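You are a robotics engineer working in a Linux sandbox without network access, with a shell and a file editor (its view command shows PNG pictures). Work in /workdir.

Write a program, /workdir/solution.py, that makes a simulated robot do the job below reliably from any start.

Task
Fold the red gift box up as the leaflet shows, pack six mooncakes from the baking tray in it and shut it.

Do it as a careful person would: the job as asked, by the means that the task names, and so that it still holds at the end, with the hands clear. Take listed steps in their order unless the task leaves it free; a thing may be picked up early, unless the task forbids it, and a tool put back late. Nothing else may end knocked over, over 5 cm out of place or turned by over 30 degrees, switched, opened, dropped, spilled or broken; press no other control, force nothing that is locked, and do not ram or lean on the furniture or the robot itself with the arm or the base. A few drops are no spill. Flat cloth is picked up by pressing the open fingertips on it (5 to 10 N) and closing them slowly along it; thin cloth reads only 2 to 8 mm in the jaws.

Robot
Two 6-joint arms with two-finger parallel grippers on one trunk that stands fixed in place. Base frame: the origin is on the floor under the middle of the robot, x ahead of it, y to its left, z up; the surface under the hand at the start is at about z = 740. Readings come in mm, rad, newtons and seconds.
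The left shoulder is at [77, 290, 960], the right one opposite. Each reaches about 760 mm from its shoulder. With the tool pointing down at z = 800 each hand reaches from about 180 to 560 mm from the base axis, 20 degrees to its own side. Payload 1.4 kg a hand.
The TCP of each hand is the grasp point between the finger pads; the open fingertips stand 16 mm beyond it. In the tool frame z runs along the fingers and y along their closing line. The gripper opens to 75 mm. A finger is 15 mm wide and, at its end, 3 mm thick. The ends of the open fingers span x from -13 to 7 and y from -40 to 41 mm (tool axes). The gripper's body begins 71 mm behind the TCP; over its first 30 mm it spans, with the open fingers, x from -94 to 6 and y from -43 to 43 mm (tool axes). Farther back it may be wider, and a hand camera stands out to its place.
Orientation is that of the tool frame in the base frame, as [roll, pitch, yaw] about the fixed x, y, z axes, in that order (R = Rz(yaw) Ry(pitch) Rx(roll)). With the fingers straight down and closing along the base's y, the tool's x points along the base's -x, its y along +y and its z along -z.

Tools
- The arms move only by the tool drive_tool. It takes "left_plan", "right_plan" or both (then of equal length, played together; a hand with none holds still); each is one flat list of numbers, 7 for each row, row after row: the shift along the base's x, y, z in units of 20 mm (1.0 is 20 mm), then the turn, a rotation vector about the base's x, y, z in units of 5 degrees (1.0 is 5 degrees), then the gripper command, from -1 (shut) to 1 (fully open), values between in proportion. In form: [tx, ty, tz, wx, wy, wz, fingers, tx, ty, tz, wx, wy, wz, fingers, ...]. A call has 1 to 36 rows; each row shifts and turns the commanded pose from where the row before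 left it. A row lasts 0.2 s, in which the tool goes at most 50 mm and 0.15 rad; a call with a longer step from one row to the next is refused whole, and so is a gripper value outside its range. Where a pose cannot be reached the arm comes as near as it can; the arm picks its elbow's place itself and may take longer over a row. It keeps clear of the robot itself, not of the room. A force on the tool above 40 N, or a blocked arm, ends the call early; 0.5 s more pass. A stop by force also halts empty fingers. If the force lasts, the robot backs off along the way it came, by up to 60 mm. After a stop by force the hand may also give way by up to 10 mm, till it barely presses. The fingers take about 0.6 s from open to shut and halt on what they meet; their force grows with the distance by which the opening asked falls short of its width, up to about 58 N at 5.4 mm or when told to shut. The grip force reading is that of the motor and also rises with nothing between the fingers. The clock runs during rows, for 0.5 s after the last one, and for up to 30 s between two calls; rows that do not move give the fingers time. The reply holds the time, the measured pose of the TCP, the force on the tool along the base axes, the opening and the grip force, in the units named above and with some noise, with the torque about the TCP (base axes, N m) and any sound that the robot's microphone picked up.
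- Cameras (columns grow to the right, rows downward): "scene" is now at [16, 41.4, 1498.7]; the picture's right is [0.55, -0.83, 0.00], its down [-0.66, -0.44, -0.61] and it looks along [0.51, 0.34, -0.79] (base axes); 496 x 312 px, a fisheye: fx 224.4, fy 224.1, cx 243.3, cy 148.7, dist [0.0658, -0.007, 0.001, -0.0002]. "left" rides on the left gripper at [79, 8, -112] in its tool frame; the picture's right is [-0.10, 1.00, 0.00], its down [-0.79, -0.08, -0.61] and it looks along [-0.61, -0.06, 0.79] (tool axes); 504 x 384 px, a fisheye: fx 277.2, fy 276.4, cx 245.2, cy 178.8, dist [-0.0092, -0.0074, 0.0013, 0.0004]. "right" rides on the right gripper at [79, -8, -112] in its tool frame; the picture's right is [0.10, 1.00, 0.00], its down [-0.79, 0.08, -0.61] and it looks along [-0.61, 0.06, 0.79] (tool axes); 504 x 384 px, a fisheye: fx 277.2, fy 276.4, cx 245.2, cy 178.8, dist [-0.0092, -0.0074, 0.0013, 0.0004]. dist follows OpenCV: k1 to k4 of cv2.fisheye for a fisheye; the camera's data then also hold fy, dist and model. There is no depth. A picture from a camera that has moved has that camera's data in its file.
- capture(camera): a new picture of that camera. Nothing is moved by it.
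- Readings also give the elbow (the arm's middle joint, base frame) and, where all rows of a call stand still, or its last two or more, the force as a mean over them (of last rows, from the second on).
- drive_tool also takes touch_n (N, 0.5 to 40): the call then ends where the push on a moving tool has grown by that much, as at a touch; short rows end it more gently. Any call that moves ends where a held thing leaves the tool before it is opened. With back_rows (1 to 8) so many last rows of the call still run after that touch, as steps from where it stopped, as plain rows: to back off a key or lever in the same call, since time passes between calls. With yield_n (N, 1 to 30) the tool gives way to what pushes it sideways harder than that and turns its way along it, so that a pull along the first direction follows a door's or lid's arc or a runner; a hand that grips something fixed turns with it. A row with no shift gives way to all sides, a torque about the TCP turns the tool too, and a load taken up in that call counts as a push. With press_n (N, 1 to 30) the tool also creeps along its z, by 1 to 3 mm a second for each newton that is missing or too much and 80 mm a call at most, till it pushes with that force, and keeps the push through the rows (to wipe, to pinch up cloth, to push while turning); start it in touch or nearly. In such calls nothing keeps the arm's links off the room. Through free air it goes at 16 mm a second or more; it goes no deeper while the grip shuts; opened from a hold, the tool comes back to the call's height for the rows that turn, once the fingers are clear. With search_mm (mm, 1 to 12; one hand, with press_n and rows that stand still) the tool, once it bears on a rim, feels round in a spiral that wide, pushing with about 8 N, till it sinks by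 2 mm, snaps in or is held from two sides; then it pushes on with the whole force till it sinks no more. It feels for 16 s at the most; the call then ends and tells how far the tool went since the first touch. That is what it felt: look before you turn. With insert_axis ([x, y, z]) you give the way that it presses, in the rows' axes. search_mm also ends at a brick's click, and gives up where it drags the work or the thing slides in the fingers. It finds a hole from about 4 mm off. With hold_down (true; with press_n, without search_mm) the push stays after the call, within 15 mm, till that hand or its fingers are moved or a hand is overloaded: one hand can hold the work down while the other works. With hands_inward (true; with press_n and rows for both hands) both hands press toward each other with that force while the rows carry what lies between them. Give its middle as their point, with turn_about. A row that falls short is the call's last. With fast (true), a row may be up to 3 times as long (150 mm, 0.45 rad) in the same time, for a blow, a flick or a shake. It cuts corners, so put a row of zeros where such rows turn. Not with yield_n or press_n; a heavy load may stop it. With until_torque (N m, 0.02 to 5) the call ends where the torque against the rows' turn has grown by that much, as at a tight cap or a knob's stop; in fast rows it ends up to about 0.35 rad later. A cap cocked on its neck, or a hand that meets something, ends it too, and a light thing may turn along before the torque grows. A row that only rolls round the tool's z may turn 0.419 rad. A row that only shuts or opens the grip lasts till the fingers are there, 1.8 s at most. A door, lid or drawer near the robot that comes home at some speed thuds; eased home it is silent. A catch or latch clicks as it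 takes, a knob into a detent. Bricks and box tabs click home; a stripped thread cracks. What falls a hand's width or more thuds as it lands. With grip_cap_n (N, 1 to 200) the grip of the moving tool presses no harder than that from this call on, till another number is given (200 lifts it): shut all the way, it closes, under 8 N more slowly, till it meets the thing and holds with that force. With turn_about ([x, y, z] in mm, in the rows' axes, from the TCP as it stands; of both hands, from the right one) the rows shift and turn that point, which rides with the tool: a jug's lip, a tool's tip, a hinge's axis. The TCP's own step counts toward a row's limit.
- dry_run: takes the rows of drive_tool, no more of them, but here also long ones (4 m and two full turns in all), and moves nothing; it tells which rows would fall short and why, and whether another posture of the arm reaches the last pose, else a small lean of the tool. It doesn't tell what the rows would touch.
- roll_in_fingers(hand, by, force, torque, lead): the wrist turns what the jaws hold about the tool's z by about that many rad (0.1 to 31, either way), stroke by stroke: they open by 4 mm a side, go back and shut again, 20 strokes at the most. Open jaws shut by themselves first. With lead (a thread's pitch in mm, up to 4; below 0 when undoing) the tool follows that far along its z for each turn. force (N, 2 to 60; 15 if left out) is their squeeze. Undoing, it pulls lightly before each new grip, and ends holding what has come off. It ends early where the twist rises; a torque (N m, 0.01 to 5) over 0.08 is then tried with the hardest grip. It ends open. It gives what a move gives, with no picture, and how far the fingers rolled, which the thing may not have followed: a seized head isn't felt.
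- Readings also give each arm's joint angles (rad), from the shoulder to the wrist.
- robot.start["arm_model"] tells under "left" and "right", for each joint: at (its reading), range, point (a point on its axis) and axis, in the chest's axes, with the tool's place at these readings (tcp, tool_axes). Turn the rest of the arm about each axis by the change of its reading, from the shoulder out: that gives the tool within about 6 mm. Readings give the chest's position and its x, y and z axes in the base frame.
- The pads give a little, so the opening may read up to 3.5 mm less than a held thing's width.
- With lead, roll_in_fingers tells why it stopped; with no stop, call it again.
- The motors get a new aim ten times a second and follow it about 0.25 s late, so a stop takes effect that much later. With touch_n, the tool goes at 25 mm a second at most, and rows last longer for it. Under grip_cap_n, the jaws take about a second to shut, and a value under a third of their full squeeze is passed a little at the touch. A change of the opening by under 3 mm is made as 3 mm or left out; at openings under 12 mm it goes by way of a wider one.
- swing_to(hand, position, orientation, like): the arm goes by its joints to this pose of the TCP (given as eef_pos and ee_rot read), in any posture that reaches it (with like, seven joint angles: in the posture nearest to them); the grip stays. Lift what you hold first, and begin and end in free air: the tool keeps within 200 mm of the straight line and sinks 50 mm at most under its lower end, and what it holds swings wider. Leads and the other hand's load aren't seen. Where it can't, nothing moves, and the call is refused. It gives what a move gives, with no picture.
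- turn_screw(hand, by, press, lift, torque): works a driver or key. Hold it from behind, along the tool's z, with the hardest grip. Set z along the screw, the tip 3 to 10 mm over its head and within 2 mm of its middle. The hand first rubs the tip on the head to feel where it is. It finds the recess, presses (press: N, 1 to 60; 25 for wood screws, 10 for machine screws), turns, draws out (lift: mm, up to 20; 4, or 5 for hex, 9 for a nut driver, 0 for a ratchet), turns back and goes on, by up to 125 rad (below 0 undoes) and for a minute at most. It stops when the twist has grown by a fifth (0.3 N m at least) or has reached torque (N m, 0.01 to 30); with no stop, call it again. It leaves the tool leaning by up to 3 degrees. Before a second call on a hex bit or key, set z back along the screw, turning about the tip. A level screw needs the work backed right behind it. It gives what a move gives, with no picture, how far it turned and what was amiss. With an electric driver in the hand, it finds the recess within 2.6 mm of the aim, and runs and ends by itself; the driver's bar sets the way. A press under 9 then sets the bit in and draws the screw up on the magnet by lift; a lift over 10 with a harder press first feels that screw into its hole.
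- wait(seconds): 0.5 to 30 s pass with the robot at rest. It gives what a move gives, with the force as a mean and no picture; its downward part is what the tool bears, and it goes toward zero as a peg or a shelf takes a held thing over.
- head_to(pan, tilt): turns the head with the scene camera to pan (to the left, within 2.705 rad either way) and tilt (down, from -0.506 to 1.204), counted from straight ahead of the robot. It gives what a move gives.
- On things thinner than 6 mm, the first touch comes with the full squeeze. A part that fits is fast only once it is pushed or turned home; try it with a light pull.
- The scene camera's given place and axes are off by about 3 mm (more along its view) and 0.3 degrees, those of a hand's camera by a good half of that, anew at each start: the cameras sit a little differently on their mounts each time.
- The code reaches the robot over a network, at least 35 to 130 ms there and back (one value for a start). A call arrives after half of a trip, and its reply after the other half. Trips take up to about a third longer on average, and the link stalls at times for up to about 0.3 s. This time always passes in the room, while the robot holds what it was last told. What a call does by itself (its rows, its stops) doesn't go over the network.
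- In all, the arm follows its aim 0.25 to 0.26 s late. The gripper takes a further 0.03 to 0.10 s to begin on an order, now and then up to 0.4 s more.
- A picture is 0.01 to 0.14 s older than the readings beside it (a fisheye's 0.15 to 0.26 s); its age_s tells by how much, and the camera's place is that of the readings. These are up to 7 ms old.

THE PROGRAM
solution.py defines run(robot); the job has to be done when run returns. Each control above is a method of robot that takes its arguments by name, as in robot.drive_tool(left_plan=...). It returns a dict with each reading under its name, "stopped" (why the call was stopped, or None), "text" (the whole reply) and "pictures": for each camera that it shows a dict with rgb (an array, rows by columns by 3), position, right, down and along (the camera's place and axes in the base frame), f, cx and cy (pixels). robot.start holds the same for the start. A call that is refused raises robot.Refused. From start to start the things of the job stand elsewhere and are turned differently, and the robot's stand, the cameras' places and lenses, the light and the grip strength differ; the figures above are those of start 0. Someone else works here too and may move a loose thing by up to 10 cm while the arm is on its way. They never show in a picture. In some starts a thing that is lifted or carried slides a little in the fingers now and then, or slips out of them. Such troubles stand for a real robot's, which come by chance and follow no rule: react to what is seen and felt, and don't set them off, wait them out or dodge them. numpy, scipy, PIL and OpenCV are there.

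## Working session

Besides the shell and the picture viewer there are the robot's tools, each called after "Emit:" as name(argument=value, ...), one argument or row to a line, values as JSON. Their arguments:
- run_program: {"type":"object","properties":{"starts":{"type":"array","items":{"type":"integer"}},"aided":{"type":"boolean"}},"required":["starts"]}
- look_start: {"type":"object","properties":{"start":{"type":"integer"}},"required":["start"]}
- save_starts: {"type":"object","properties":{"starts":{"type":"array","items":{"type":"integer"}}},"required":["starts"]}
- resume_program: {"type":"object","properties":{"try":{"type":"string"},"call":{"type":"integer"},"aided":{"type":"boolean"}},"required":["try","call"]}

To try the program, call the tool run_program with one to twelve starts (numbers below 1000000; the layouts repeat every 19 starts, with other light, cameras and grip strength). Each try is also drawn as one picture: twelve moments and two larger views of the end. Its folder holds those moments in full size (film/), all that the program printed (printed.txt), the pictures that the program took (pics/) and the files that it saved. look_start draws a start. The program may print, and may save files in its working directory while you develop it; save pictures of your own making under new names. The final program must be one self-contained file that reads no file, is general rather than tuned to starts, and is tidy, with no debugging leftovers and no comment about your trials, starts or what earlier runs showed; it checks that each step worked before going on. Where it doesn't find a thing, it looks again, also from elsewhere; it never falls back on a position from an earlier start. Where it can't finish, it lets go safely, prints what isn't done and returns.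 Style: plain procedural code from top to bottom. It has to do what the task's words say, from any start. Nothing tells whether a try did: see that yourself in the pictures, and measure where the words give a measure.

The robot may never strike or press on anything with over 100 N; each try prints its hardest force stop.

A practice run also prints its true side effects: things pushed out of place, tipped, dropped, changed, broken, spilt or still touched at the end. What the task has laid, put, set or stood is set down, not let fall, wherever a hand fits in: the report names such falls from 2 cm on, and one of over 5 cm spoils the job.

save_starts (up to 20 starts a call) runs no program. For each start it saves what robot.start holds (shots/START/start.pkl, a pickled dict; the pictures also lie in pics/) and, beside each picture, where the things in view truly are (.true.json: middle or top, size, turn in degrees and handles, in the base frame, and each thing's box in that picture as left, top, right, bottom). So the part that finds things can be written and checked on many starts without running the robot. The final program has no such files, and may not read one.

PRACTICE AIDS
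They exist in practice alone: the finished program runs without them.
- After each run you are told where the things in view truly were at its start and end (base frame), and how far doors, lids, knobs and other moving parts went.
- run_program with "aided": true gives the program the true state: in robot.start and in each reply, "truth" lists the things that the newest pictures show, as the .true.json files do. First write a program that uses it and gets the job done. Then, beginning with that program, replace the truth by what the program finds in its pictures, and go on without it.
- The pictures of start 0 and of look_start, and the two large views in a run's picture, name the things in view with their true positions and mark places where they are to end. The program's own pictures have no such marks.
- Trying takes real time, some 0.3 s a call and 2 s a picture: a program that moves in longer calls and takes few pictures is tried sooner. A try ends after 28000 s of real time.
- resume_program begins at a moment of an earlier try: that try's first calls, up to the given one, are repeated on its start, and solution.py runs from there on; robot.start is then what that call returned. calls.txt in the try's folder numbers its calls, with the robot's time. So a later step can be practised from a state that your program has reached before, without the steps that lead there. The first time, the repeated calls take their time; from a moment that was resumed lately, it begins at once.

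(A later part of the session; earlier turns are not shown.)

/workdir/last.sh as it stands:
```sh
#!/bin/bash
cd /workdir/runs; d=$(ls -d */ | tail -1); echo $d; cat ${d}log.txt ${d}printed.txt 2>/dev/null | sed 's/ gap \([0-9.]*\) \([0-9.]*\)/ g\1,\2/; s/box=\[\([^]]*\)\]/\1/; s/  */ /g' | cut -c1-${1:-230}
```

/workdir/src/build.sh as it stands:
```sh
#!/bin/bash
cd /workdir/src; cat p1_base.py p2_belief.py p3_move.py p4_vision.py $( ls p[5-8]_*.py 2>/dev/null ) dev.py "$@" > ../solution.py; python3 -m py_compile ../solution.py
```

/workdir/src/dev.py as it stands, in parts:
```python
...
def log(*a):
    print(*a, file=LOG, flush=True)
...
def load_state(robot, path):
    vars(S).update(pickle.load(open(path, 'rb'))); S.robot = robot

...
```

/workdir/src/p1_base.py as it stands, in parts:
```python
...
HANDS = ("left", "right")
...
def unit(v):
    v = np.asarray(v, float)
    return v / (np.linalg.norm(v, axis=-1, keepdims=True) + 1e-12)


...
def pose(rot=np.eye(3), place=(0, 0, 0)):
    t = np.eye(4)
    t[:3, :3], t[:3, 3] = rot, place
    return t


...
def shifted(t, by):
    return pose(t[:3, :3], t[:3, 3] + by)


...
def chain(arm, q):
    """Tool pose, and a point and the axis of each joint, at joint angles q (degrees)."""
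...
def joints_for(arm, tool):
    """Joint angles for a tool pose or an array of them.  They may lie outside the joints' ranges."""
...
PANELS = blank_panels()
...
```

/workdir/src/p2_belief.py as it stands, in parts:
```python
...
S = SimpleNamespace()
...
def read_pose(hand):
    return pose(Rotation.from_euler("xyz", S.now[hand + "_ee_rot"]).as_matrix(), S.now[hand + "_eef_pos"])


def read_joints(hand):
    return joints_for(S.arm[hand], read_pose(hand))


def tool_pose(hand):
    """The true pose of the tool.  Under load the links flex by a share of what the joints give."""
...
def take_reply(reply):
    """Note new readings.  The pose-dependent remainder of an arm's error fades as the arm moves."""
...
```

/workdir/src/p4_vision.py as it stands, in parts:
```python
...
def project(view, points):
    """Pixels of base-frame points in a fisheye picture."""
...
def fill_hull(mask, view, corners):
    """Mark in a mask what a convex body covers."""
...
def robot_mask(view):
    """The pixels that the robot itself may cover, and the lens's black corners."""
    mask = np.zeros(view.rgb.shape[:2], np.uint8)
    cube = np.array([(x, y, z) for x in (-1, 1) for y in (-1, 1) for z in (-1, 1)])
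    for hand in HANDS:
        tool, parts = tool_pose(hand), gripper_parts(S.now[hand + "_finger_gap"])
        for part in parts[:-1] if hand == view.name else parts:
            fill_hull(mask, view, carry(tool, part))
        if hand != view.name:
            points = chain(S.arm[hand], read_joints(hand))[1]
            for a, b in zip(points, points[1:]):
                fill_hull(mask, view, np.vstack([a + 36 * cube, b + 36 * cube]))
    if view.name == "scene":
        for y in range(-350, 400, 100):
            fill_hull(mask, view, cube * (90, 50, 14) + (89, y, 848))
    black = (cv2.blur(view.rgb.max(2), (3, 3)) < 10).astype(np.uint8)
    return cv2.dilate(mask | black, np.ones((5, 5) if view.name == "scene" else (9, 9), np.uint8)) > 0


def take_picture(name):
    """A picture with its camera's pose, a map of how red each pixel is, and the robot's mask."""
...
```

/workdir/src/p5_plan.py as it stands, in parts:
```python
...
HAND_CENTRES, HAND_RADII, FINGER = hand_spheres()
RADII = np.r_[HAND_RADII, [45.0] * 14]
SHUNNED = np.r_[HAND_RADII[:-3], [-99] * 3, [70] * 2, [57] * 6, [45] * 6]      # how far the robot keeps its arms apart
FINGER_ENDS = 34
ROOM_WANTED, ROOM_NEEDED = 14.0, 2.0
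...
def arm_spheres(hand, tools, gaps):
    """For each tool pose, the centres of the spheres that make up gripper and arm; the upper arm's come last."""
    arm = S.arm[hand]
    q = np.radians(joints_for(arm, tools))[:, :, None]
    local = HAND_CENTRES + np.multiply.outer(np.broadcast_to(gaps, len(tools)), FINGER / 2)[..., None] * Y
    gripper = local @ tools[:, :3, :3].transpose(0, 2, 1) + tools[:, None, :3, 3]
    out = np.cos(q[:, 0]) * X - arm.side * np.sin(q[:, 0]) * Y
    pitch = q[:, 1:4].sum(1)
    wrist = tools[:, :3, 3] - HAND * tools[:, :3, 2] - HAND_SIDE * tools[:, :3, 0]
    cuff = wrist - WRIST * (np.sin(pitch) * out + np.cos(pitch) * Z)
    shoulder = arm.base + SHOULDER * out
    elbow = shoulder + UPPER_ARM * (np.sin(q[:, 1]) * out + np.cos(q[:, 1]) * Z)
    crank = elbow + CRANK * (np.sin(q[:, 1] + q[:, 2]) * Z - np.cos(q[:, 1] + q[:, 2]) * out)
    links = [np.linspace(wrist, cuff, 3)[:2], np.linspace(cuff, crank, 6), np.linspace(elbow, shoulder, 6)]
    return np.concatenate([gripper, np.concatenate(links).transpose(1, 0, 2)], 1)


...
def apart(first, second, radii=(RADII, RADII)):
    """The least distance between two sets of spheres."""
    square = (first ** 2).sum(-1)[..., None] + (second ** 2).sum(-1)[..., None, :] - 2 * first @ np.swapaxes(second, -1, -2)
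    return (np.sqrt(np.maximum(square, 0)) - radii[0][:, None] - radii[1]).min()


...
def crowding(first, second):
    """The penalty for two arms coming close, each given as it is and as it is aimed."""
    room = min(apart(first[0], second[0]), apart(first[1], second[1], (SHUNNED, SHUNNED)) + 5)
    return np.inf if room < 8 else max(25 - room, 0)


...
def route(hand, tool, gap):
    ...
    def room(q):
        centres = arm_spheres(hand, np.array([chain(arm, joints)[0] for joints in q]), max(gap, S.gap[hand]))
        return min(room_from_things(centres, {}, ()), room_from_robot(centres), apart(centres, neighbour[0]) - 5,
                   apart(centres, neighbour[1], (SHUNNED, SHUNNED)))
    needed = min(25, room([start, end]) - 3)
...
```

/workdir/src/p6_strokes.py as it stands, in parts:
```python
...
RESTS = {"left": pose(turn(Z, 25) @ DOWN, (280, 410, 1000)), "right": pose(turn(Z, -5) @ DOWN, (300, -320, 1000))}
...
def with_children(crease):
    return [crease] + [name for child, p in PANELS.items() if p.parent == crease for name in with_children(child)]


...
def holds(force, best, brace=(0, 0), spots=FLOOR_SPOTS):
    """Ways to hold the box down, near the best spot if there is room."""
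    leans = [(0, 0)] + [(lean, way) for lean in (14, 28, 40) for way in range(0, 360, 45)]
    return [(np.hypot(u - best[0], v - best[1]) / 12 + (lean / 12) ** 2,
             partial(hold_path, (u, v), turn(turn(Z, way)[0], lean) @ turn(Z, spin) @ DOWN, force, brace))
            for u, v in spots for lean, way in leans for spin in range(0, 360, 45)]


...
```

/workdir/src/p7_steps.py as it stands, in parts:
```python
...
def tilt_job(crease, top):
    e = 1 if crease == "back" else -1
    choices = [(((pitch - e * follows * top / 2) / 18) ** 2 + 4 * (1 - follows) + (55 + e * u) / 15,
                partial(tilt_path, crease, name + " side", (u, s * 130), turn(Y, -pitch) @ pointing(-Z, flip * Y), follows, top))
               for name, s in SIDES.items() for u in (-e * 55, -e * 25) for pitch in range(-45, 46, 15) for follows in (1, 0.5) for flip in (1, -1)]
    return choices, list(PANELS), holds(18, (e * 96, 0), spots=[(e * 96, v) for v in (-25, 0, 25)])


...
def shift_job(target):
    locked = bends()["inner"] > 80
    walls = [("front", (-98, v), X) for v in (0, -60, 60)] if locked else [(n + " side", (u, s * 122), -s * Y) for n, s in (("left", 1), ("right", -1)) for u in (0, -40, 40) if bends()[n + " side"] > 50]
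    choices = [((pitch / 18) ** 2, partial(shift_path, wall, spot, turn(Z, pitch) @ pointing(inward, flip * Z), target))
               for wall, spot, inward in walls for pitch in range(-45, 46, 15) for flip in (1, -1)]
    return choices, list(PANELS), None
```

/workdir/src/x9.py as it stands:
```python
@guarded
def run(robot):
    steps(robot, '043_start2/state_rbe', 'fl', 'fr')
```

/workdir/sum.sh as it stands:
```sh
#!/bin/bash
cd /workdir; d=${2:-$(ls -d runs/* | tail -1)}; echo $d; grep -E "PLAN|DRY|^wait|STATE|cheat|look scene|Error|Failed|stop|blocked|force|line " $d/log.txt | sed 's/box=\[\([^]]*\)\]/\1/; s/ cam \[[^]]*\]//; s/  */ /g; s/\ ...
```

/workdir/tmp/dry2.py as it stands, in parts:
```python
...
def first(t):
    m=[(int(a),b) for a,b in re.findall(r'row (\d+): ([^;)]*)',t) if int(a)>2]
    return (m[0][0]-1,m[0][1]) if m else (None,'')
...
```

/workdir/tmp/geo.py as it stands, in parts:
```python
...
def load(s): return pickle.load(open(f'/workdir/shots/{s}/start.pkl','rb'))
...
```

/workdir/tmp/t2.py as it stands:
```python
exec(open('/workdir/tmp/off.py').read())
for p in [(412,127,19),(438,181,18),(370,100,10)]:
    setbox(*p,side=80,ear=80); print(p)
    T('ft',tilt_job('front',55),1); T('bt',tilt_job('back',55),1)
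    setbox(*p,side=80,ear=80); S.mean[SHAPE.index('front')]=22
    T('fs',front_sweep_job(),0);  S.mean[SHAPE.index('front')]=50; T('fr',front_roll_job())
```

Emit:
resume_program(
  try="043_start2",
  call=134,
  aided=true,
)

```text
start 2: the program ran to its end; ended at 392 s after 12 calls; force stops 0; side effects: giftbox left side is still touched; giftbox left back ear is still touched; picture: runs/045_start2/film.png
truly, at the start (base frame, mm): red gift box middle [438.0, 181.0, 741.0], turned -72.0 degrees; mooncake middle [402.0, -154.0, 756.0], turned 135.0 degrees; red gift box inside top [439.0, 182.0, 743.0], turned -72.0 degrees; mooncake middle [322.0, -145.0, 756.0], turned 101.0 degrees; mooncake middle [410.0, -74.0, 756.0], turned 118.0 degrees; mooncake middle [330.0, -66.0, 756.0], turned 84.0 degrees; mooncake middle [489.0, -82.0, 756.0], turned 152.0 degrees; mooncake middle [481.0, -162.0, 756.0], turned 169.0 degrees; baking tray middle [406.0, -114.0, 746.0], turned -96.0 degrees; red gift box inner wall middle [289.0, 133.0, 741.0], turned to -0.0 degrees (shut 90.0, open 0.0); red gift box wall top middle [315.0, 142.0, 741.0], turned to -0.0 degrees (shut 90.0, open 0.0); red gift box front wall middle [341.0, 150.0, 741.0], turned to -0.0 degrees (shut 90.0, open 0.0); red gift box right front ear middle [379.0, 30.0, 741.0], turned to -0.0 degrees (shut 90.0, open 0.0); red gift box left front ear middle [302.0, 270.0, 741.0], turned to -0.0 degrees (shut 90.0, open 0.0); red gift box right side middle [476.0, 61.0, 741.0], turned to 0.0 degrees (shut 90.0, open 0.0); yellow t-shirt middle [616.0, -312.0, 752.0], its own corners (two of the hem, then the upper outer ends) [[491.0, -241.0, 742.0], [504.0, -238.0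, 752.0], [592.0, -322.0, 756.0], [597.0, -338.0, 745.0]], the middle of its top edge [518.0, -383.0, 749.0], 25% lying open
truly, at the end (base frame, mm): red gift box middle [389.0, 136.0, 790.0], turned -64.0 degrees; red gift box inside top [389.0, 137.0, 792.0], turned -64.0 degrees; mooncake middle [325.0, -79.0, 756.0], turned 87.0 degrees; red gift box front wall middle [311.0, 98.0, 743.0], turned to 32.5 degrees (shut 90.0, open 0.0); red gift box wall top middle [286.0, 85.0, 742.0], turned to 2.5 degrees (shut 90.0, open 0.0); red gift box left back ear middle [403.0, 257.0, 869.0], turned to 0.5 degrees (shut 90.0, open 0.0); red gift box inner wall middle [262.0, 73.0, 742.0], turned to 1.3 degrees (shut 90.0, open 0.0); red gift box left front ear middle [289.0, 167.0, 765.0], turned to 85.6 degrees (shut 90.0, open 0.0); red gift box left side middle [330.0, 221.0, 810.0], turned to 90.1 degrees (shut 90.0, open 0.0); red gift box right front ear middle [350.0, 28.0, 767.0], turned to 75.1 degrees (shut 90.0, open 0.0); red gift box back wall middle [462.0, 173.0, 849.0], turned to -1.3 degrees (shut 90.0, open 0.0); red gift box left lid wing middle [483.0, 313.0, 906.0], turned to 1.3 degrees (shut 90.0, open 0.0); red gift box right side middle [424.0, 34.0, 809.0], turned to 76.6 degrees (shut 90.0, open 0.0); red gift box lid middle [533.0, 208.0, 904.0], turned to -0.4 degrees (shut 90.0, open 0.0); red gift box right back ear middle [466.0, 84.0, 861.0], turned to 79.0 degrees (shut 90.0, open 0.0); baking tray middle [403.0, -123.0, 746.0], turned -92.0 degrees
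truly, parts that move: red gift box inner wall turns from 90 (shut) to 0 (open) degrees: -0 at the start, -0 to 1.3 on the way, 1.3 at the end; red gift box wall top turns from 90 (shut) to 0 (open) degrees: -0 at the start, -0.1 to 4.2 on the way, 2.5 at the end; red gift box front wall turns from 90 (shut) to 0 (open) degrees: -0 at the start, -0 to 32.6 on the way, 32.5 at the end; red gift box right front ear turns from 90 (shut) to 0 (open) degrees: -0 at the start, -0 to 75.9 on the way, 75.1 at the end; red gift box left front ear turns from 90 (shut) to 0 (open) degrees: -0 at the start, -0 to 85.6 on the way, 85.6 at the end; red gift box right side turns from 90 (shut) to 0 (open) degrees: 0 at the start, 0 to 76.6 on the way, 76.6 at the end; red gift box left side turns from 90 (shut) to 0 (open) degrees: 79.3 at the start, 79.3 to 90.1 on the way, 90.1 at the end; red gift box left back ear turns from 90 (shut) to 0 (open) degrees: 97.7 at the start, -0.2 to 97.7 on the way, 0.5 at the end
```

```bash
cd /workdir; ./sum.sh
```

```text
runs/045_start2
PLAN 17 tilt l (55, 130) z[0 0 -1.]x[-1 0 0.] hold (-96, 0) z[0.2 0.2 -1 ]x[-0.7 -0.7 -0.2]
DRY left hand would fall short: row 7 (row 7: the arm would meet the other arm; short by 11.0 mm and 0.035 rad; another posture of the arm reaches the last pose)
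wait 385 133 790 25 36 front=32 top=4 ls=86 lfe=80 rfe=75 back=-1
#145 t=392 l tip [4.7 123.2 109.4] e 0 F [2.1 0.8 0.1] gap 2.3 60.3 stopped in row 2 (right hand): the arm was blocked (forearm on the other arm); the commanded pose is now the measured one | 389 136 790 26 36 front=33 top=2 lbe=0
 File "solution.py", line 1389, in run
 File "solution.py", line 1418, in run
 File "solution.py", line 1413, in steps
 File "solution.py", line 1385, in do
 File "solution.py", line 1206, in carry_out
 raise Failed("stopped")
<run_path>.Failed: stopped
```

```bash
cd /workdir; ./last.sh 330 | sed -n '/===== fl/,/Trace/p' | sed 's/ r[fb]*[se]=[0-9]*//g'
```

```text
===== fl
PLAN 17 tilt l (55, 130) z[ 0. 0. -1.]x[-1. 0. 0.] hold (-96, 0) z[ 0.2 0.2 -1. ]x[-0.7 -0.7 -0.2]
#135 t=372 r tip [-92.4 4.2 103.5] e [-0.5 0.1 2. ] F [-3. -2.1 -0.3] g0.0,42.5 | 412 127 742 19 0 lfe=76 ls=79 lbe=98 
#136 look right n=194 ok=0.93 chi=4 box [406.8 130.5 19.5] cam [-0.7 -1.3 -0. -0.1 -0.1 -0. ] ls=78 lfe=78 lbe=99 | 412 127 742 19 0 lfe=76 ls=79 lbe=98
#137 t=375 r tip [-94.6 5.2 6.3] e [-2.8 1.1 1.8] F [ 1.9 0.6 21.3] g0.0,42.9 | 412 127 742 19 0 lfe=76 ls=79 lbe=98 
#138 t=378 l tip [ 55.8 106.6 102.8] e [ 0.8 -0.8 -0.6] F [-5.1 2.2 0.2] g39.7,0.1 | 412 127 742 19 0 lfe=76 lbe=98 ls=79 
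#139 look left n=96 ok=0.84 chi=8 box [406.8 130.2 19.5] cam [-0.9 1.3 0.5 -0.1 -0. -0.2] ls=78 lfe=78 lbe=99 | 412 127 742 19 0 lfe=76 lbe=98 ls=79
DRY left hand would fall short: row 7 (row 7: the arm would meet the other arm; short by 11.0 mm and 0.035 rad; another posture of the arm reaches the last pose)
#141 t=380 l tip [ 61.1 102.1 27.3] e [ 6.1 -5.1 3.9] F [-0.6 0.1 1.8] g39.7,0.5 | 412 127 741 19 0 lbe=61 ls=85 lfe=76 
#142 t=384 l tip [ 55.7 105.5 20.6] e [ 0.7 -1.8 -2.8] F [-1.7 0.7 2.8] g2.5,15.4 | 412 127 741 19 0 lbe=3 ls=90 lfe=76 
#143 t=388 l tip [ 3.4 122.4 108.8] e [ 24.6 15.2 -11.1] F [20.5 6.3 -9.5] g4.2,9.1 | 385 133 790 25 36 front=32 top=4 ls=86 lfe=80 back=-1 
wait 385 133 790 25 36 front=32 top=4 ls=86 lfe=80 back=-1
#145 t=392 l tip [ 4.7 123.2 109.4] e 0 F [2.1 0.8 0.1] g2.3,60.3 stopped in row 2 (right hand): the arm was blocked (forearm on the other arm); the commanded pose is now the measured one | 389 136 790 26 36 front=33 top=2 lbe=0 inner=1 lfe=86 ls=90 back=-1 
Traceback (most recent call last):
```

View /workdir/runs/045_start2/film.png

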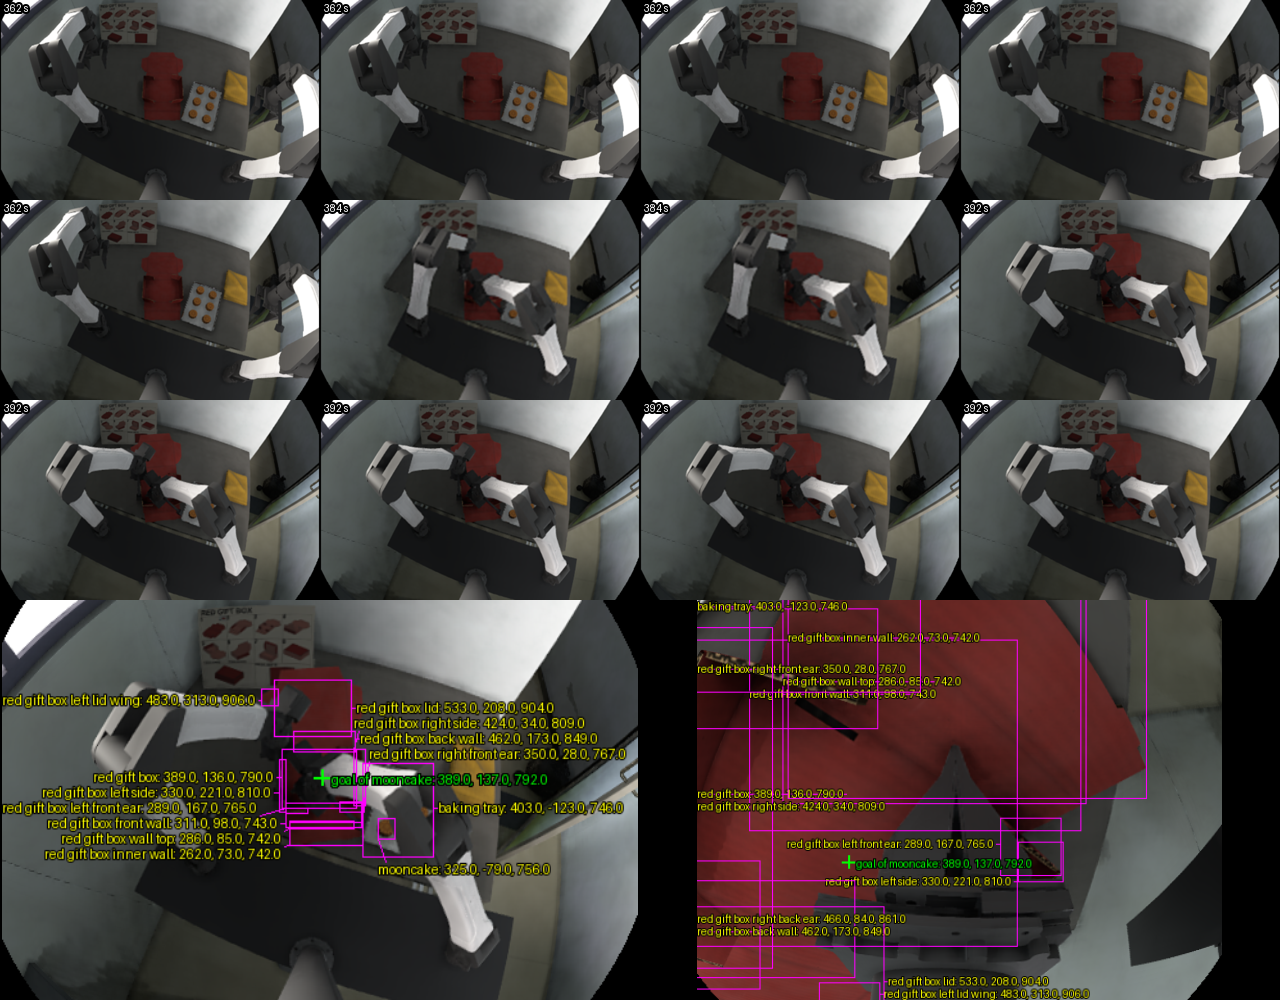

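```bash
cd /workdir/src; cat > x10.py <<'E'
@guarded
def run(robot):
    load_state(robot, '/workdir/runs/043_start2/state_rbe.pkl'); take_reply(robot.start)
    for h in HANDS: S.aim[h] = read_pose(h)
    sp = {h: arm_spheres(h, tool_pose(h)[None], 0)[0] for h in HANDS}
    D = np.linalg.norm(sp['left'][:, None] - sp['right'][None], axis=-1) - RADII[:, None] - RADII[None]
    for k in np.argsort(D.ravel())[:6]: log(np.unravel_index(k, D.shape), D.ravel()[k], len(HAND_RADII))
    ims = []
    for cam in ('scene', 'left', 'right'):
        v = take_picture(cam); K = 4 if cam == 'scene' else 1.5
        im = cv2.resize((255 * (v.rgb[:, :, ::-1] / 255.) ** 0.6).astype(np.uint8), None, fx=K, fy=K, interpolation=cv2.INTER_CUBIC)
        for h in HANDS:
            if h == cam: continue
            m = np.zeros(im.shape[:2], np.uint8)
            ball = unit(np.random.default_rng(0).normal(size=(300, 3)))
            for c, r in zip(sp[h], RADII):
                if unit(c - v.pose[:3, 3]) @ v.pose[:3, 2] > 0.2: cv2.fillConvexPoly(m, cv2.convexHull((project(v, c + r * ball) * K + K / 2).astype(np.int32)), 1)
            cv2.drawContours(im, cv2.findContours(m, cv2.RETR_LIST, cv2.CHAIN_APPROX_NONE)[0], -1, (0, 255, 0) if h == 'left' else (255, 255, 0), 1)
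        ims.append(im[200:900, 250:1762] if cam == 'scene' else im)
    cv2.imwrite('ov.jpg', np.vstack([ims[0], np.hstack(ims[1:])]))
E
./build.sh xc.py x10.py
```

```text
(no output)
```

Emit:
resume_program(
  try="045_start2",
  call=144,
)

```text
start 2: the program ran to its end; ended at 392 s after 3 calls; force stops 0; side effects: giftbox front is still touched; giftbox left side is still touched; giftbox left back ear is still touched; picture: runs/046_start2/film.png
truly, at the start (base frame, mm): red gift box middle [438.0, 181.0, 741.0], turned -72.0 degrees; mooncake middle [402.0, -154.0, 756.0], turned 135.0 degrees; red gift box inside top [439.0, 182.0, 743.0], turned -72.0 degrees; mooncake middle [322.0, -145.0, 756.0], turned 101.0 degrees; mooncake middle [410.0, -74.0, 756.0], turned 118.0 degrees; mooncake middle [330.0, -66.0, 756.0], turned 84.0 degrees; mooncake middle [489.0, -82.0, 756.0], turned 152.0 degrees; mooncake middle [481.0, -162.0, 756.0], turned 169.0 degrees; baking tray middle [406.0, -114.0, 746.0], turned -96.0 degrees; red gift box inner wall middle [289.0, 133.0, 741.0], turned to -0.0 degrees (shut 90.0, open 0.0); red gift box wall top middle [315.0, 142.0, 741.0], turned to -0.0 degrees (shut 90.0, open 0.0); red gift box front wall middle [341.0, 150.0, 741.0], turned to -0.0 degrees (shut 90.0, open 0.0); red gift box right front ear middle [379.0, 30.0, 741.0], turned to -0.0 degrees (shut 90.0, open 0.0); red gift box left front ear middle [302.0, 270.0, 741.0], turned to -0.0 degrees (shut 90.0, open 0.0); red gift box right side middle [476.0, 61.0, 741.0], turned to 0.0 degrees (shut 90.0, open 0.0); yellow t-shirt middle [616.0, -312.0, 752.0], its own corners (two of the hem, then the upper outer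 ends) [[491.0, -241.0, 742.0], [504.0, -238.0, 752.0], [592.0, -322.0, 756.0], [597.0, -338.0, 745.0]], the middle of its top edge [518.0, -383.0, 749.0], 25% lying open
truly, at the end (base frame, mm): red gift box middle [385.0, 133.0, 790.0], turned -65.0 degrees; red gift box inside top [386.0, 134.0, 792.0], turned -65.0 degrees; mooncake middle [325.0, -79.0, 756.0], turned 87.0 degrees; red gift box front wall middle [307.0, 97.0, 743.0], turned to 32.3 degrees (shut 90.0, open 0.0); red gift box left back ear middle [403.0, 254.0, 869.0], turned to 1.4 degrees (shut 90.0, open 0.0); red gift box wall top middle [281.0, 86.0, 741.0], turned to 4.0 degrees (shut 90.0, open 0.0); red gift box inner wall middle [256.0, 74.0, 742.0], turned to 0.3 degrees (shut 90.0, open 0.0); red gift box left side middle [329.0, 221.0, 810.0], turned to 86.4 degrees (shut 90.0, open 0.0); red gift box left front ear middle [283.0, 168.0, 765.0], turned to 79.9 degrees (shut 90.0, open 0.0); red gift box right front ear middle [343.0, 26.0, 767.0], turned to 75.2 degrees (shut 90.0, open 0.0); red gift box back wall middle [460.0, 168.0, 849.0], turned to -1.2 degrees (shut 90.0, open 0.0); red gift box right side middle [417.0, 30.0, 809.0], turned to 76.6 degrees (shut 90.0, open 0.0); red gift box left lid wing middle [485.0, 306.0, 906.0], turned to 1.3 degrees (shut 90.0, open 0.0); red gift box lid middle [531.0, 200.0, 904.0], turned to -0.3 degrees (shut 90.0, open 0.0); red gift box right back ear middle [460.0, 79.0, 861.0], turned to 79.0 degrees (shut 90.0, open 0.0); baking tray middle [403.0, -123.0, 746.0], turned -92.0 degrees
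truly, parts that move: red gift box inner wall turns from 90 (shut) to 0 (open) degrees: -0 at the start, -0 to 0.3 on the way, 0.3 at the end; red gift box wall top turns from 90 (shut) to 0 (open) degrees: -0 at the start, -0.1 to 4.2 on the way, 4 at the end; red gift box front wall turns from 90 (shut) to 0 (open) degrees: -0 at the start, -0 to 32.3 on the way, 32.3 at the end; red gift box right front ear turns from 90 (shut) to 0 (open) degrees: -0 at the start, -0 to 75.9 on the way, 75.2 at the end; red gift box left front ear turns from 90 (shut) to 0 (open) degrees: -0 at the start, -0 to 79.9 on the way, 79.9 at the end; red gift box right side turns from 90 (shut) to 0 (open) degrees: 0 at the start, 0 to 76.6 on the way, 76.6 at the end; red gift box left side turns from 90 (shut) to 0 (open) degrees: 79.3 at the start, 79.3 to 89.8 on the way, 86.4 at the end; red gift box left back ear turns from 90 (shut) to 0 (open) degrees: 97.7 at the start, -0.2 to 97.7 on the way, 1.4 at the end
```

```bash
cd /workdir; cat runs/046*/log.txt
```

```text
(np.int64(71), np.int64(74)) 22.58299112756613 74
(np.int64(71), np.int64(70)) 32.229608210668886 74
(np.int64(71), np.int64(75)) 34.33329715646812 74
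(np.int64(67), np.int64(74)) 36.28591316633023 74
(np.int64(72), np.int64(74)) 37.25545477295738 74
(np.int64(59), np.int64(74)) 42.78671237010305 74
```

View /workdir/runs/046_start2/ov.jpg

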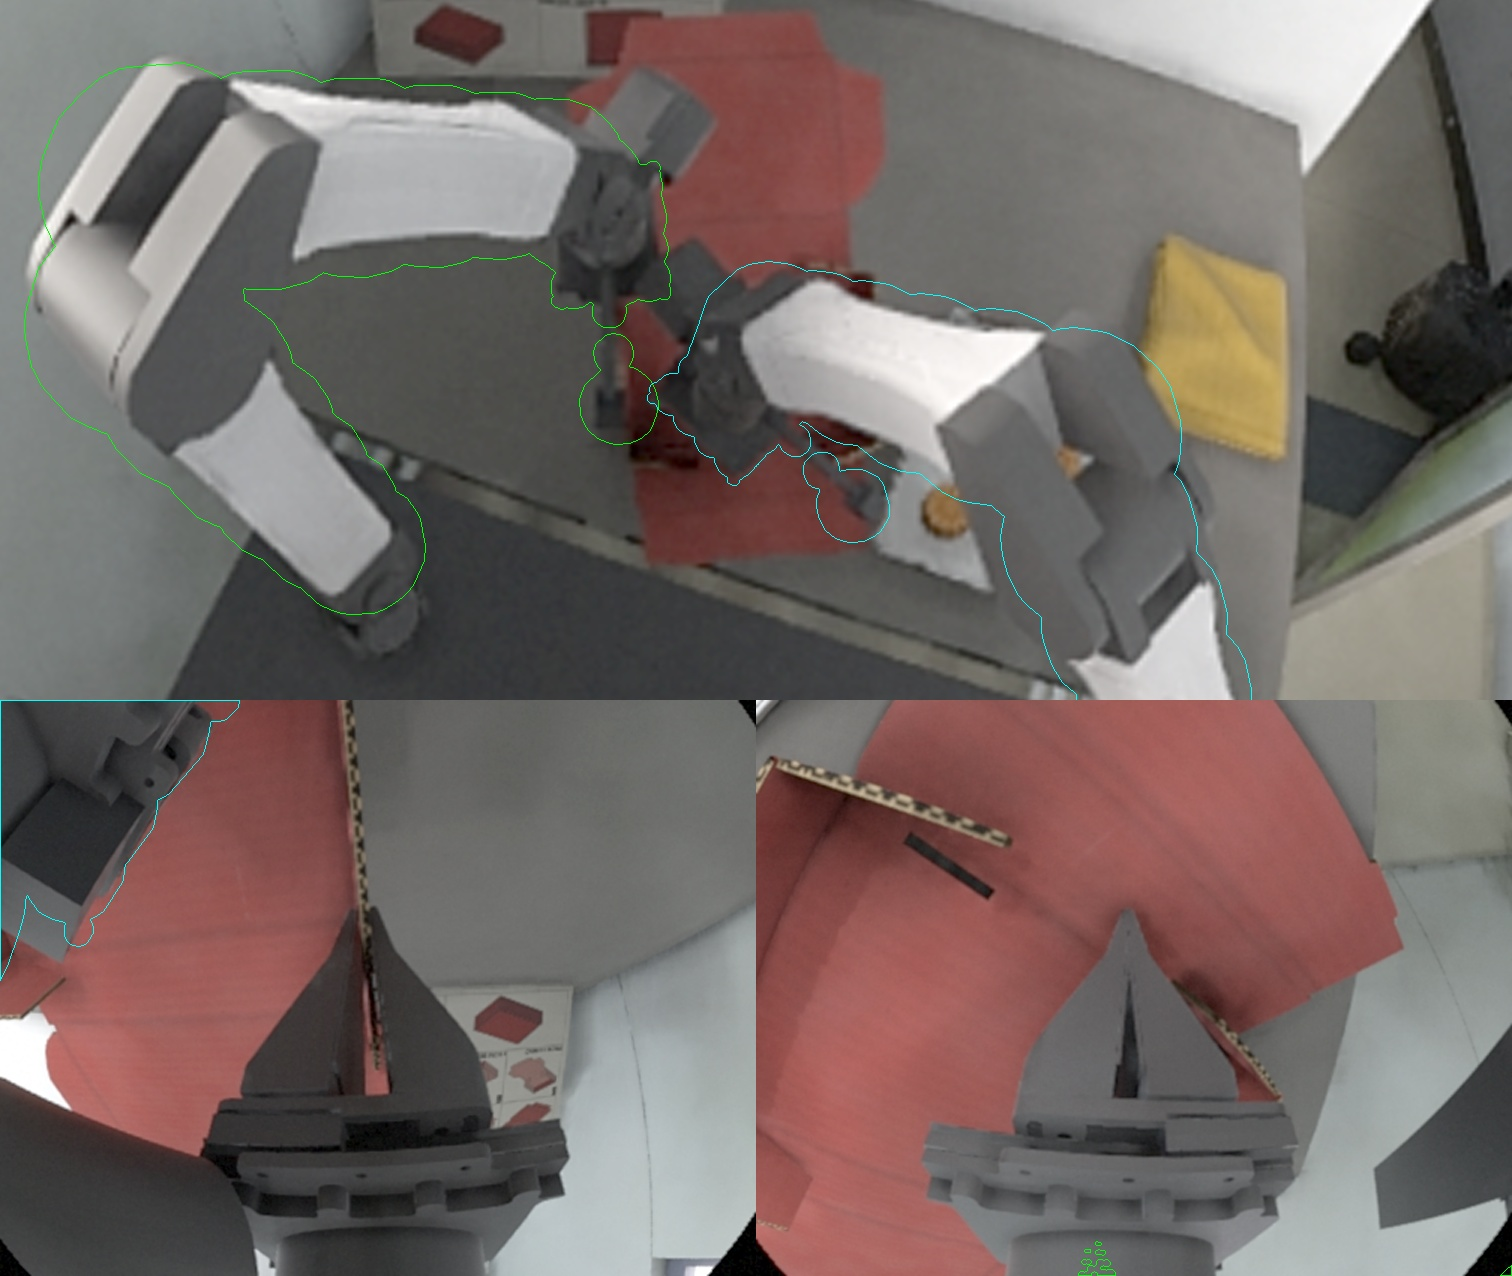

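```bash
cd /workdir/tmp; cat > t4.py <<'E'
exec(open('/workdir/tmp/off.py').read())
import re, glob
from scipy.optimize import least_squares
pairs=[]; 
for f in sorted(glob.glob('/workdir/runs/*/dry.pkl')):
    out, arms = pickle.load(open(f,'rb')); S.arm=arms
    for R,tools,text in out:
        m=re.search(r'\(row (\d+): ([^;]*); short by ([\d.]+)',text)
        k=int(m.group(1))-1 if m else len(tools)-1
        if m and ('other arm' not in m.group(2) or k<2): continue
        if m:
            d=unit(tools[k-1][:3,3]-tools[k][:3,3]); pairs.append((R,shifted(tools[k],d*min(float(m.group(3)),8)),1))
        else: pairs.append((R,tools[k],0))
R=np.array([p[0] for p in pairs]); L=np.array([p[1] for p in pairs]); hit=np.array([p[2] for p in pairs])>0
n=len(HAND_RADII)
def parts(h,T):
    sp=arm_spheres(h,T,0); a=unit(sp[:,n]-sp[:,n+2]); out=unit((sp[:,n]-S.arm[h].base)*(1,1,0)); side=np.cross(Z,out); return sp[:,KEEP],sp[:,n],a,np.cross(a,side),side
KEEP=np.r_[0:34:8,34:71,n:n+9]
P=[parts('left',L),parts('right',R)]
print(P[0][3][:2],P[0][2][:2])
def gaps(p):
    r=np.r_[RADII[KEEP][:-10]+p[0],p[1],p[2],p[3],[p[4]]*7,p[7],p[10]]
    a,b=[np.concatenate([s,(w+p[5]*nn+p[6]*al)[:,None],(w+p[8]*nn+p[9]*al)[:,None]],1) for s,w,al,nn,sd in P]
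    sq=(a**2).sum(-1)[:,:,None]+(b**2).sum(-1)[:,None]-2*a@b.transpose(0,2,1)
    return (np.sqrt(sq)-r[:,None]-r[None]).min((1,2))
p0=np.array([-3,38,45,45,45,60,0,42,40,-40,35.])
for sg in (1,-1):
    q0=p0.copy(); q0[[5,8]]*=sg
    f=lambda p:(lambda g:np.r_[np.where(hit,g,np.minimum(g,0)),(p-q0)*0.1])(gaps(p))
    s=least_squares(f,q0,loss='soft_l1',f_scale=3,max_nfev=25); g=gaps(s.x)
    print(round(s.cost),s.x,'hit',np.percentile(g[hit],[0,10,50,90,97,100]),'free',np.percentile(g[~hit],[0,10,50]))
E
time OMP_NUM_THREADS=1 python3 t4.py
```

```text
[[ 1.  -0.3  0.1]
 [ 0.9 -0.2 -0.2]] [[ 0.1 -0.  -1. ]
 [-0.2  0.1 -1. ]]
2520 [ -6.7  24.9  30.7  38.9  47.9  69.3  11.7  33.7  37.7 -51.1  32.4] hit [-12.2  -4.5   0.4  12.1  70.9 101. ] free [-10.7  -0.3  30.2]
3457 [-11.8  38.   66.6  45.   64.1 -17.1 141.3  36.7 -40.  -40.   35. ] hit [-12.5  -6.9   0.6  16.2  72.2 117.6] free [-42.8   0.   33.2]
real	0m3.308s
user	0m2.660s
sys	0m0.504s
```

```bash
cd /workdir/tmp; cat >> t4.py <<'E'
    if sg==1: best=s.x
g=gaps(best)
for i in np.where(hit&(g>15))[0]:
    print(round(g[i]), 'qL',joints_for(S.arm['left'],L[i]).round(),'qR',joints_for(S.arm['right'],R[i]).round(), 'd wrist',(P[0][1][i]-P[1][1][i]).round(),'dtcp',(L[i][:3,3]-R[i][:3,3]).round())
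E
OMP_NUM_THREADS=1 python3 t4.py | tail -14; python3 - <<'E'
import pickle,glob,re
exec(open('/workdir/tmp/off.py').read())
out, arms = pickle.load(open(sorted(glob.glob('/workdir/runs/*/dry.pkl'))[-1],'rb'))
c=0
for R,t,text in out:
    m=re.search(r'row ([\d, ]+) \(row (\d+): ([^;]*); short by ([\d.]+) mm and ([\d.]+)',text)
    if m and c<40: c+=1; print(len(t),m.group(1)[:30],m.group(4),m.group(5),end=' | ')
E
```

```text
 [-0.2  0.1 -1. ]]
2520 [ -6.7  24.9  30.7  38.9  47.9  69.3  11.7  33.7  37.7 -51.1  32.4] hit [-12.2  -4.5   0.4  12.1  70.9 101. ] free [-10.7  -0.3  30.2]
3457 [-11.8  38.   66.6  45.   64.1 -17.1 141.3  36.7 -40.  -40.   35. ] hit [-12.5  -6.9   0.6  16.2  72.2 117.6] free [-42.8   0.   33.2]
72 qL [  5.  19. 103.  38. 101. 104.] qR [44. 60. 49. 44. 81. 75.] d wrist [-15. 195.  61.] dtcp [55. 87. 50.]
15 qL [ 46.   2. 122.  62.  84. -67.] qR [ 48.  48.  66.  48. 103.  88.] d wrist [-144.   49.   41.] dtcp [-181.   47.   39.]
31 qL [ 14.  19. 110.  17.  94. 110.] qR [ 48.  48.  66.  48. 103.  88.] d wrist [ 42. 147.  19.] dtcp [110.  49.  53.]
47 qL [11. 38. 89. 63. 77. 53.] qR [  55.   39.   86.   31.   96. -105.] d wrist [137. 148. -12.] dtcp [-23.  60. -17.]
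91 qL [-13.   5. 124.  53.  78.  71.] qR [ 61.  46.  78.  28. 113. -53.] d wrist [ 28. 238.  51.] dtcp [-81. 171.  33.]
23 qL [ 26.  35.  86.  58. 119.  -9.] qR [ 61.  46.  78.  28. 113. -53.] d wrist [139.   2.  34.] dtcp [ 32. 108.  27.]
65 qL [ 10.  29.  88.  60. 103.  21.] qR [ 61.  46.  78.  28. 113. -53.] d wrist [157. 110.  69.] dtcp [ 23. 149.  36.]
70 qL [ -1.   7. 116.  59. 102.  66.] qR [ 61.  46.  78.  28. 113. -53.] d wrist [ 56. 185.  73.] dtcp [-74. 191.  38.]
72 qL [  9.   3. 117.  57. 102. 101.] qR [ 53.  39.  85.  33.  87. -98.] d wrist [  5. 193.  69.] dtcp [-49. 146.  50.]
101 qL [ 5. 33. 83. 60. 80. 57.] qR [ 53.  39.  85.  33.  87. -98.] d wrist [143. 201.  47.] dtcp [ 55. 100.  39.]
68 qL [  4.  25. 101.  49.  64.  90.] qR [ 53.  39.  85.  33.  87. -98.] d wrist [ 98. 210.  17.] dtcp [28. 60. 39.]
23 12, 13, 14, 15, 16, 17, 18, 19 8.0 0.0 | 19 14, 15, 16, 17, 18, 19 4.0 0.0 | 28 21, 22, 23, 24, 25, 26, 27, 28 4.0 0.0 | 22 13, 14, 15, 16, 17, 18, 19, 20 5.0 0.0 | 19 9, 10, 11, 12, 13, 14, 15, 16, 4.0 0.0 | 32 21, 22, 23, 24, 25, 26, 27, 28 8.0 0.0 | 29 23, 24, 25, 26, 27, 28, 29 4.0 0.0 | 18 8, 9, 10, 11, 12, 13, 14, 15,  5.0 0.0 | 14 2, 3, 4, 5, 6, 7, 8, 9, 10, 11 6.0 0.0 | 23 11, 12, 13, 14, 15, 16, 17, 18 8.0 0.0 | 34 26, 27, 28, 29, 30, 31, 32, 33 4.0 0.0 | 29 25, 26, 27, 28, 29 9.0 0.0 | 20 9, 10, 11, 12, 13, 14, 15, 16, 8.0 0.0 | 21 17, 18, 19, 20, 21 5.0 0.0 | 25 18, 19, 20, 21, 22, 23, 24, 25 8.0 0.0 | 35 33, 34, 35 4.0 0.0 | 27 23, 24, 25, 26, 27 7.0 0.0 | 22 12, 13, 14, 15, 16, 17, 18, 19 5.0 0.0 | 29 24, 25, 26, 27, 28, 29 7.0 0.0 | 26 16, 17, 18, 19, 20, 21, 22, 23 8.0 0.0 | 16 6, 7, 8, 9, 10, 11, 12, 13, 14 4.0 0.0 | 26 22, 23, 24, 25, 26 5.0 0.0 | 24 22, 23, 24 8.0 0.0 | 27 24, 25, 26, 27 7.0 0.0 | 25 20, 21, 22, 23, 24, 25 5.0 0.0 | 33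 28, 29, 30, 31, 32, 33 5.0 0.0 | 34 33, 34 9.0 0.0 | 23 21, 22, 23 9.0 0.0 | 28 24, 25, 26, 27, 28 4.0 0.0 | 33 31, 32, 33 7.0 0.0 | 31 30, 31 6.0 0.0 | 21 21 7.0 0.0 | 17 11, 12, 13, 14, 15, 16, 17 6.0 0.0 | 35 34, 35 8.0 0.0 | 23 20, 21, 22, 23 8.0 0.0 | 31 27, 28, 29, 30, 31 9.0 0.0 | 26 25, 26 3.0 0.0 | 35 29, 30, 31, 32, 33, 34, 35 8.0 0.0 | 13 9, 10, 11, 12, 13 4.0 0.0 | 32 24, 25, 26, 27, 28, 29, 30, 31 5.0 0.0 | 
```

```bash
cd /workdir/tmp; sed -i 's/KEEP=np.r_\[0:34:8,34:71,n:n+9\]/KEEP=np.r_[71:74,0:34:8,34:71,n:n+9]/; s/r=np.r_\[RADII\[KEEP\]\[:-10\]+p\[0\]/r=np.r_[RADII[71:74]+p[11],RADII[KEEP][3:-10]+p[0]/; s/40,-40,35.\])/40,-40,35.,-8])/; s/for sg in (1,-1)/for sg in (1,)/' t4.py; OMP_NUM_THREADS=1 python3 t4.py | tail -12
```

```text
[[ 1.  -0.3  0.1]
 [ 0.9 -0.2 -0.2]] [[ 0.1 -0.  -1. ]
 [-0.2  0.1 -1. ]]
655 [ -7.5  31.2  27.   39.3  46.4  69.3   2.5  34.5  36.8 -54.   34.1 -11.7] hit [-14.1  -4.    0.6   5.6   7.9  11. ] free [-9.  -0.6  3.7]
```

```bash
cd /workdir/src; python3 - <<'E'
s=open('p5_plan.py').read()
s=s.replace('''RADII = np.r_[HAND_RADII, [45.0] * 14]
SHUNNED = np.r_[HAND_RADII[:-3], [-99] * 3, [70] * 2, [57] * 6, [45] * 6]      # how far the robot keeps its arms apart
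''','''RADII = np.r_[HAND_RADII, 38, 37, 35, 42, [47.0] * 12]
''')
s=s.replace('''    links = [np.linspace(wrist, cuff, 3)[:2],''','''    outward = np.sin(pitch) * Z - np.cos(pitch) * out
    motor = [wrist + 69 * outward, 0.3 * wrist + 0.7 * cuff + 37 * outward]
    links = [motor, np.linspace(wrist, cuff, 3)[:2],''')
s=s.replace('''    room = min(apart(first[0], second[0]), apart(first[1], second[1], (SHUNNED, SHUNNED)) + 5)
''','''    room = min(apart(a, b) for a, b in zip(first, second))
''')
s=s.replace('''apart(centres, neighbour[0]) - 5,
                   apart(centres, neighbour[1], (SHUNNED, SHUNNED)))''','''*(apart(centres, n) - 5 for n in neighbour))''')
open('p5_plan.py','w').write(s)
s=open('p4_vision.py').read()
s=s.replace('''            points = chain(S.arm[hand], read_joints(hand))[1]
            for a, b in zip(points, points[1:]):
                fill_hull(mask, view, np.vstack([a + 36 * cube, b + 36 * cube]))
''','''            links = arm_spheres(hand, tool[None], 0)[0, len(HAND_RADII):]
            for a, b in zip(links, links[1:]):
                fill_hull(mask, view, np.vstack([a + 34 * cube, b + 34 * cube]))
''')
open('p4_vision.py','w').write(s)
s=open('p7_steps.py').read()
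s=s.replace('''for u in (-e * 55, -e * 25) for pitch''','''for u in (-e * 50, -e * 20) for pitch''').replace('''    return choices, list(PANELS), holds(18, (e * 96, 0)''','''    return choices, ["left side", "right side", "floor"], holds(18, (e * 96, 0)''')
s=s.replace("return choices, list(PANELS), None","return choices, ['left side', 'right side'] if not locked else with_children('front'), None")
open('p7_steps.py','w').write(s)
E
./build.sh xc.py x9.py; cd ../tmp; sed -i 's/55),1)/55),0)/g' t2.py; python3 t2.py; python3 -c "
exec(open('/workdir/tmp/off.py').read())
print(arm_spheres('left',RESTS['left'][None],0)[0,74:78])"
```

```text
(412, 127, 19)
   ft   26 tilt r (20, -130) z[ 0.3  0.  -1. ]x[-1.   0.  -0.3] hold (-96, 25) z[ 0.  -0.5 -0.9]x[ 0.   0.9 -0.5] 5.8
   bt NONE 1.1
   fs    2 sweep r (-165, -97) z[ 0.   0.5 -0.9]x[-1.  0.  0.] hold (42, 0) z[ 0.  0. -1.]x[-1.  0.  0.] 0.5
   fr   12 roll r (-179, 0) z[ 0.1  0.6 -0.8]x[ 0.1 -0.8 -0.6] hold (42, 0) z[-0.2 -0.2 -1. ]x[-0.7  0.7 -0. ] 26.9
(438, 181, 18)
   ft   33 tilt r (20, -130) z[ 0.5  0.  -0.9]x[-0.9  0.  -0.5] hold (-96, 25) z[ 0.  -0.5 -0.9]x[ 0.   0.9 -0.5] 4.6
   bt NONE 0.9
   fs    2 sweep r (-165, -97) z[ 0.   0.5 -0.9]x[-1.  0.  0.] hold (42, 0) z[ 0.  0. -1.]x[-1.  0.  0.] 2.1
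   fr   16 roll r (-179, 0) z[ 0.1  0.6 -0.8]x[ 0.1 -0.8 -0.6] hold (42, 0) z[-0.2 -0.2 -1. ]x[-0.7  0.7 -0. ] 13.4
(370, 100, 10)
   ft NONE 1.1
   bt NONE 1.8
   fs   13 sweep r (-165, -97) z[-0.2  0.5 -0.8]x[-0.6  0.6  0.5] hold (42, 0) z[ 0.  0. -1.]x[-1.  0.  0.] 3.1
   fr   30 roll r (-179, -28) z[-0.1  0.6 -0.8]x[-0.1 -0.8 -0.6] hold (42, 66) z[ 0.2 -0.2 -1. ]x[-0.7  0.7 -0.2] 16.8
[[ 381.7  459.2 1166.3]
 [ 353.   445.  1218.1]
 [ 319.9  428.6 1166.3]
 [ 319.9  428.6 1203.3]]
```

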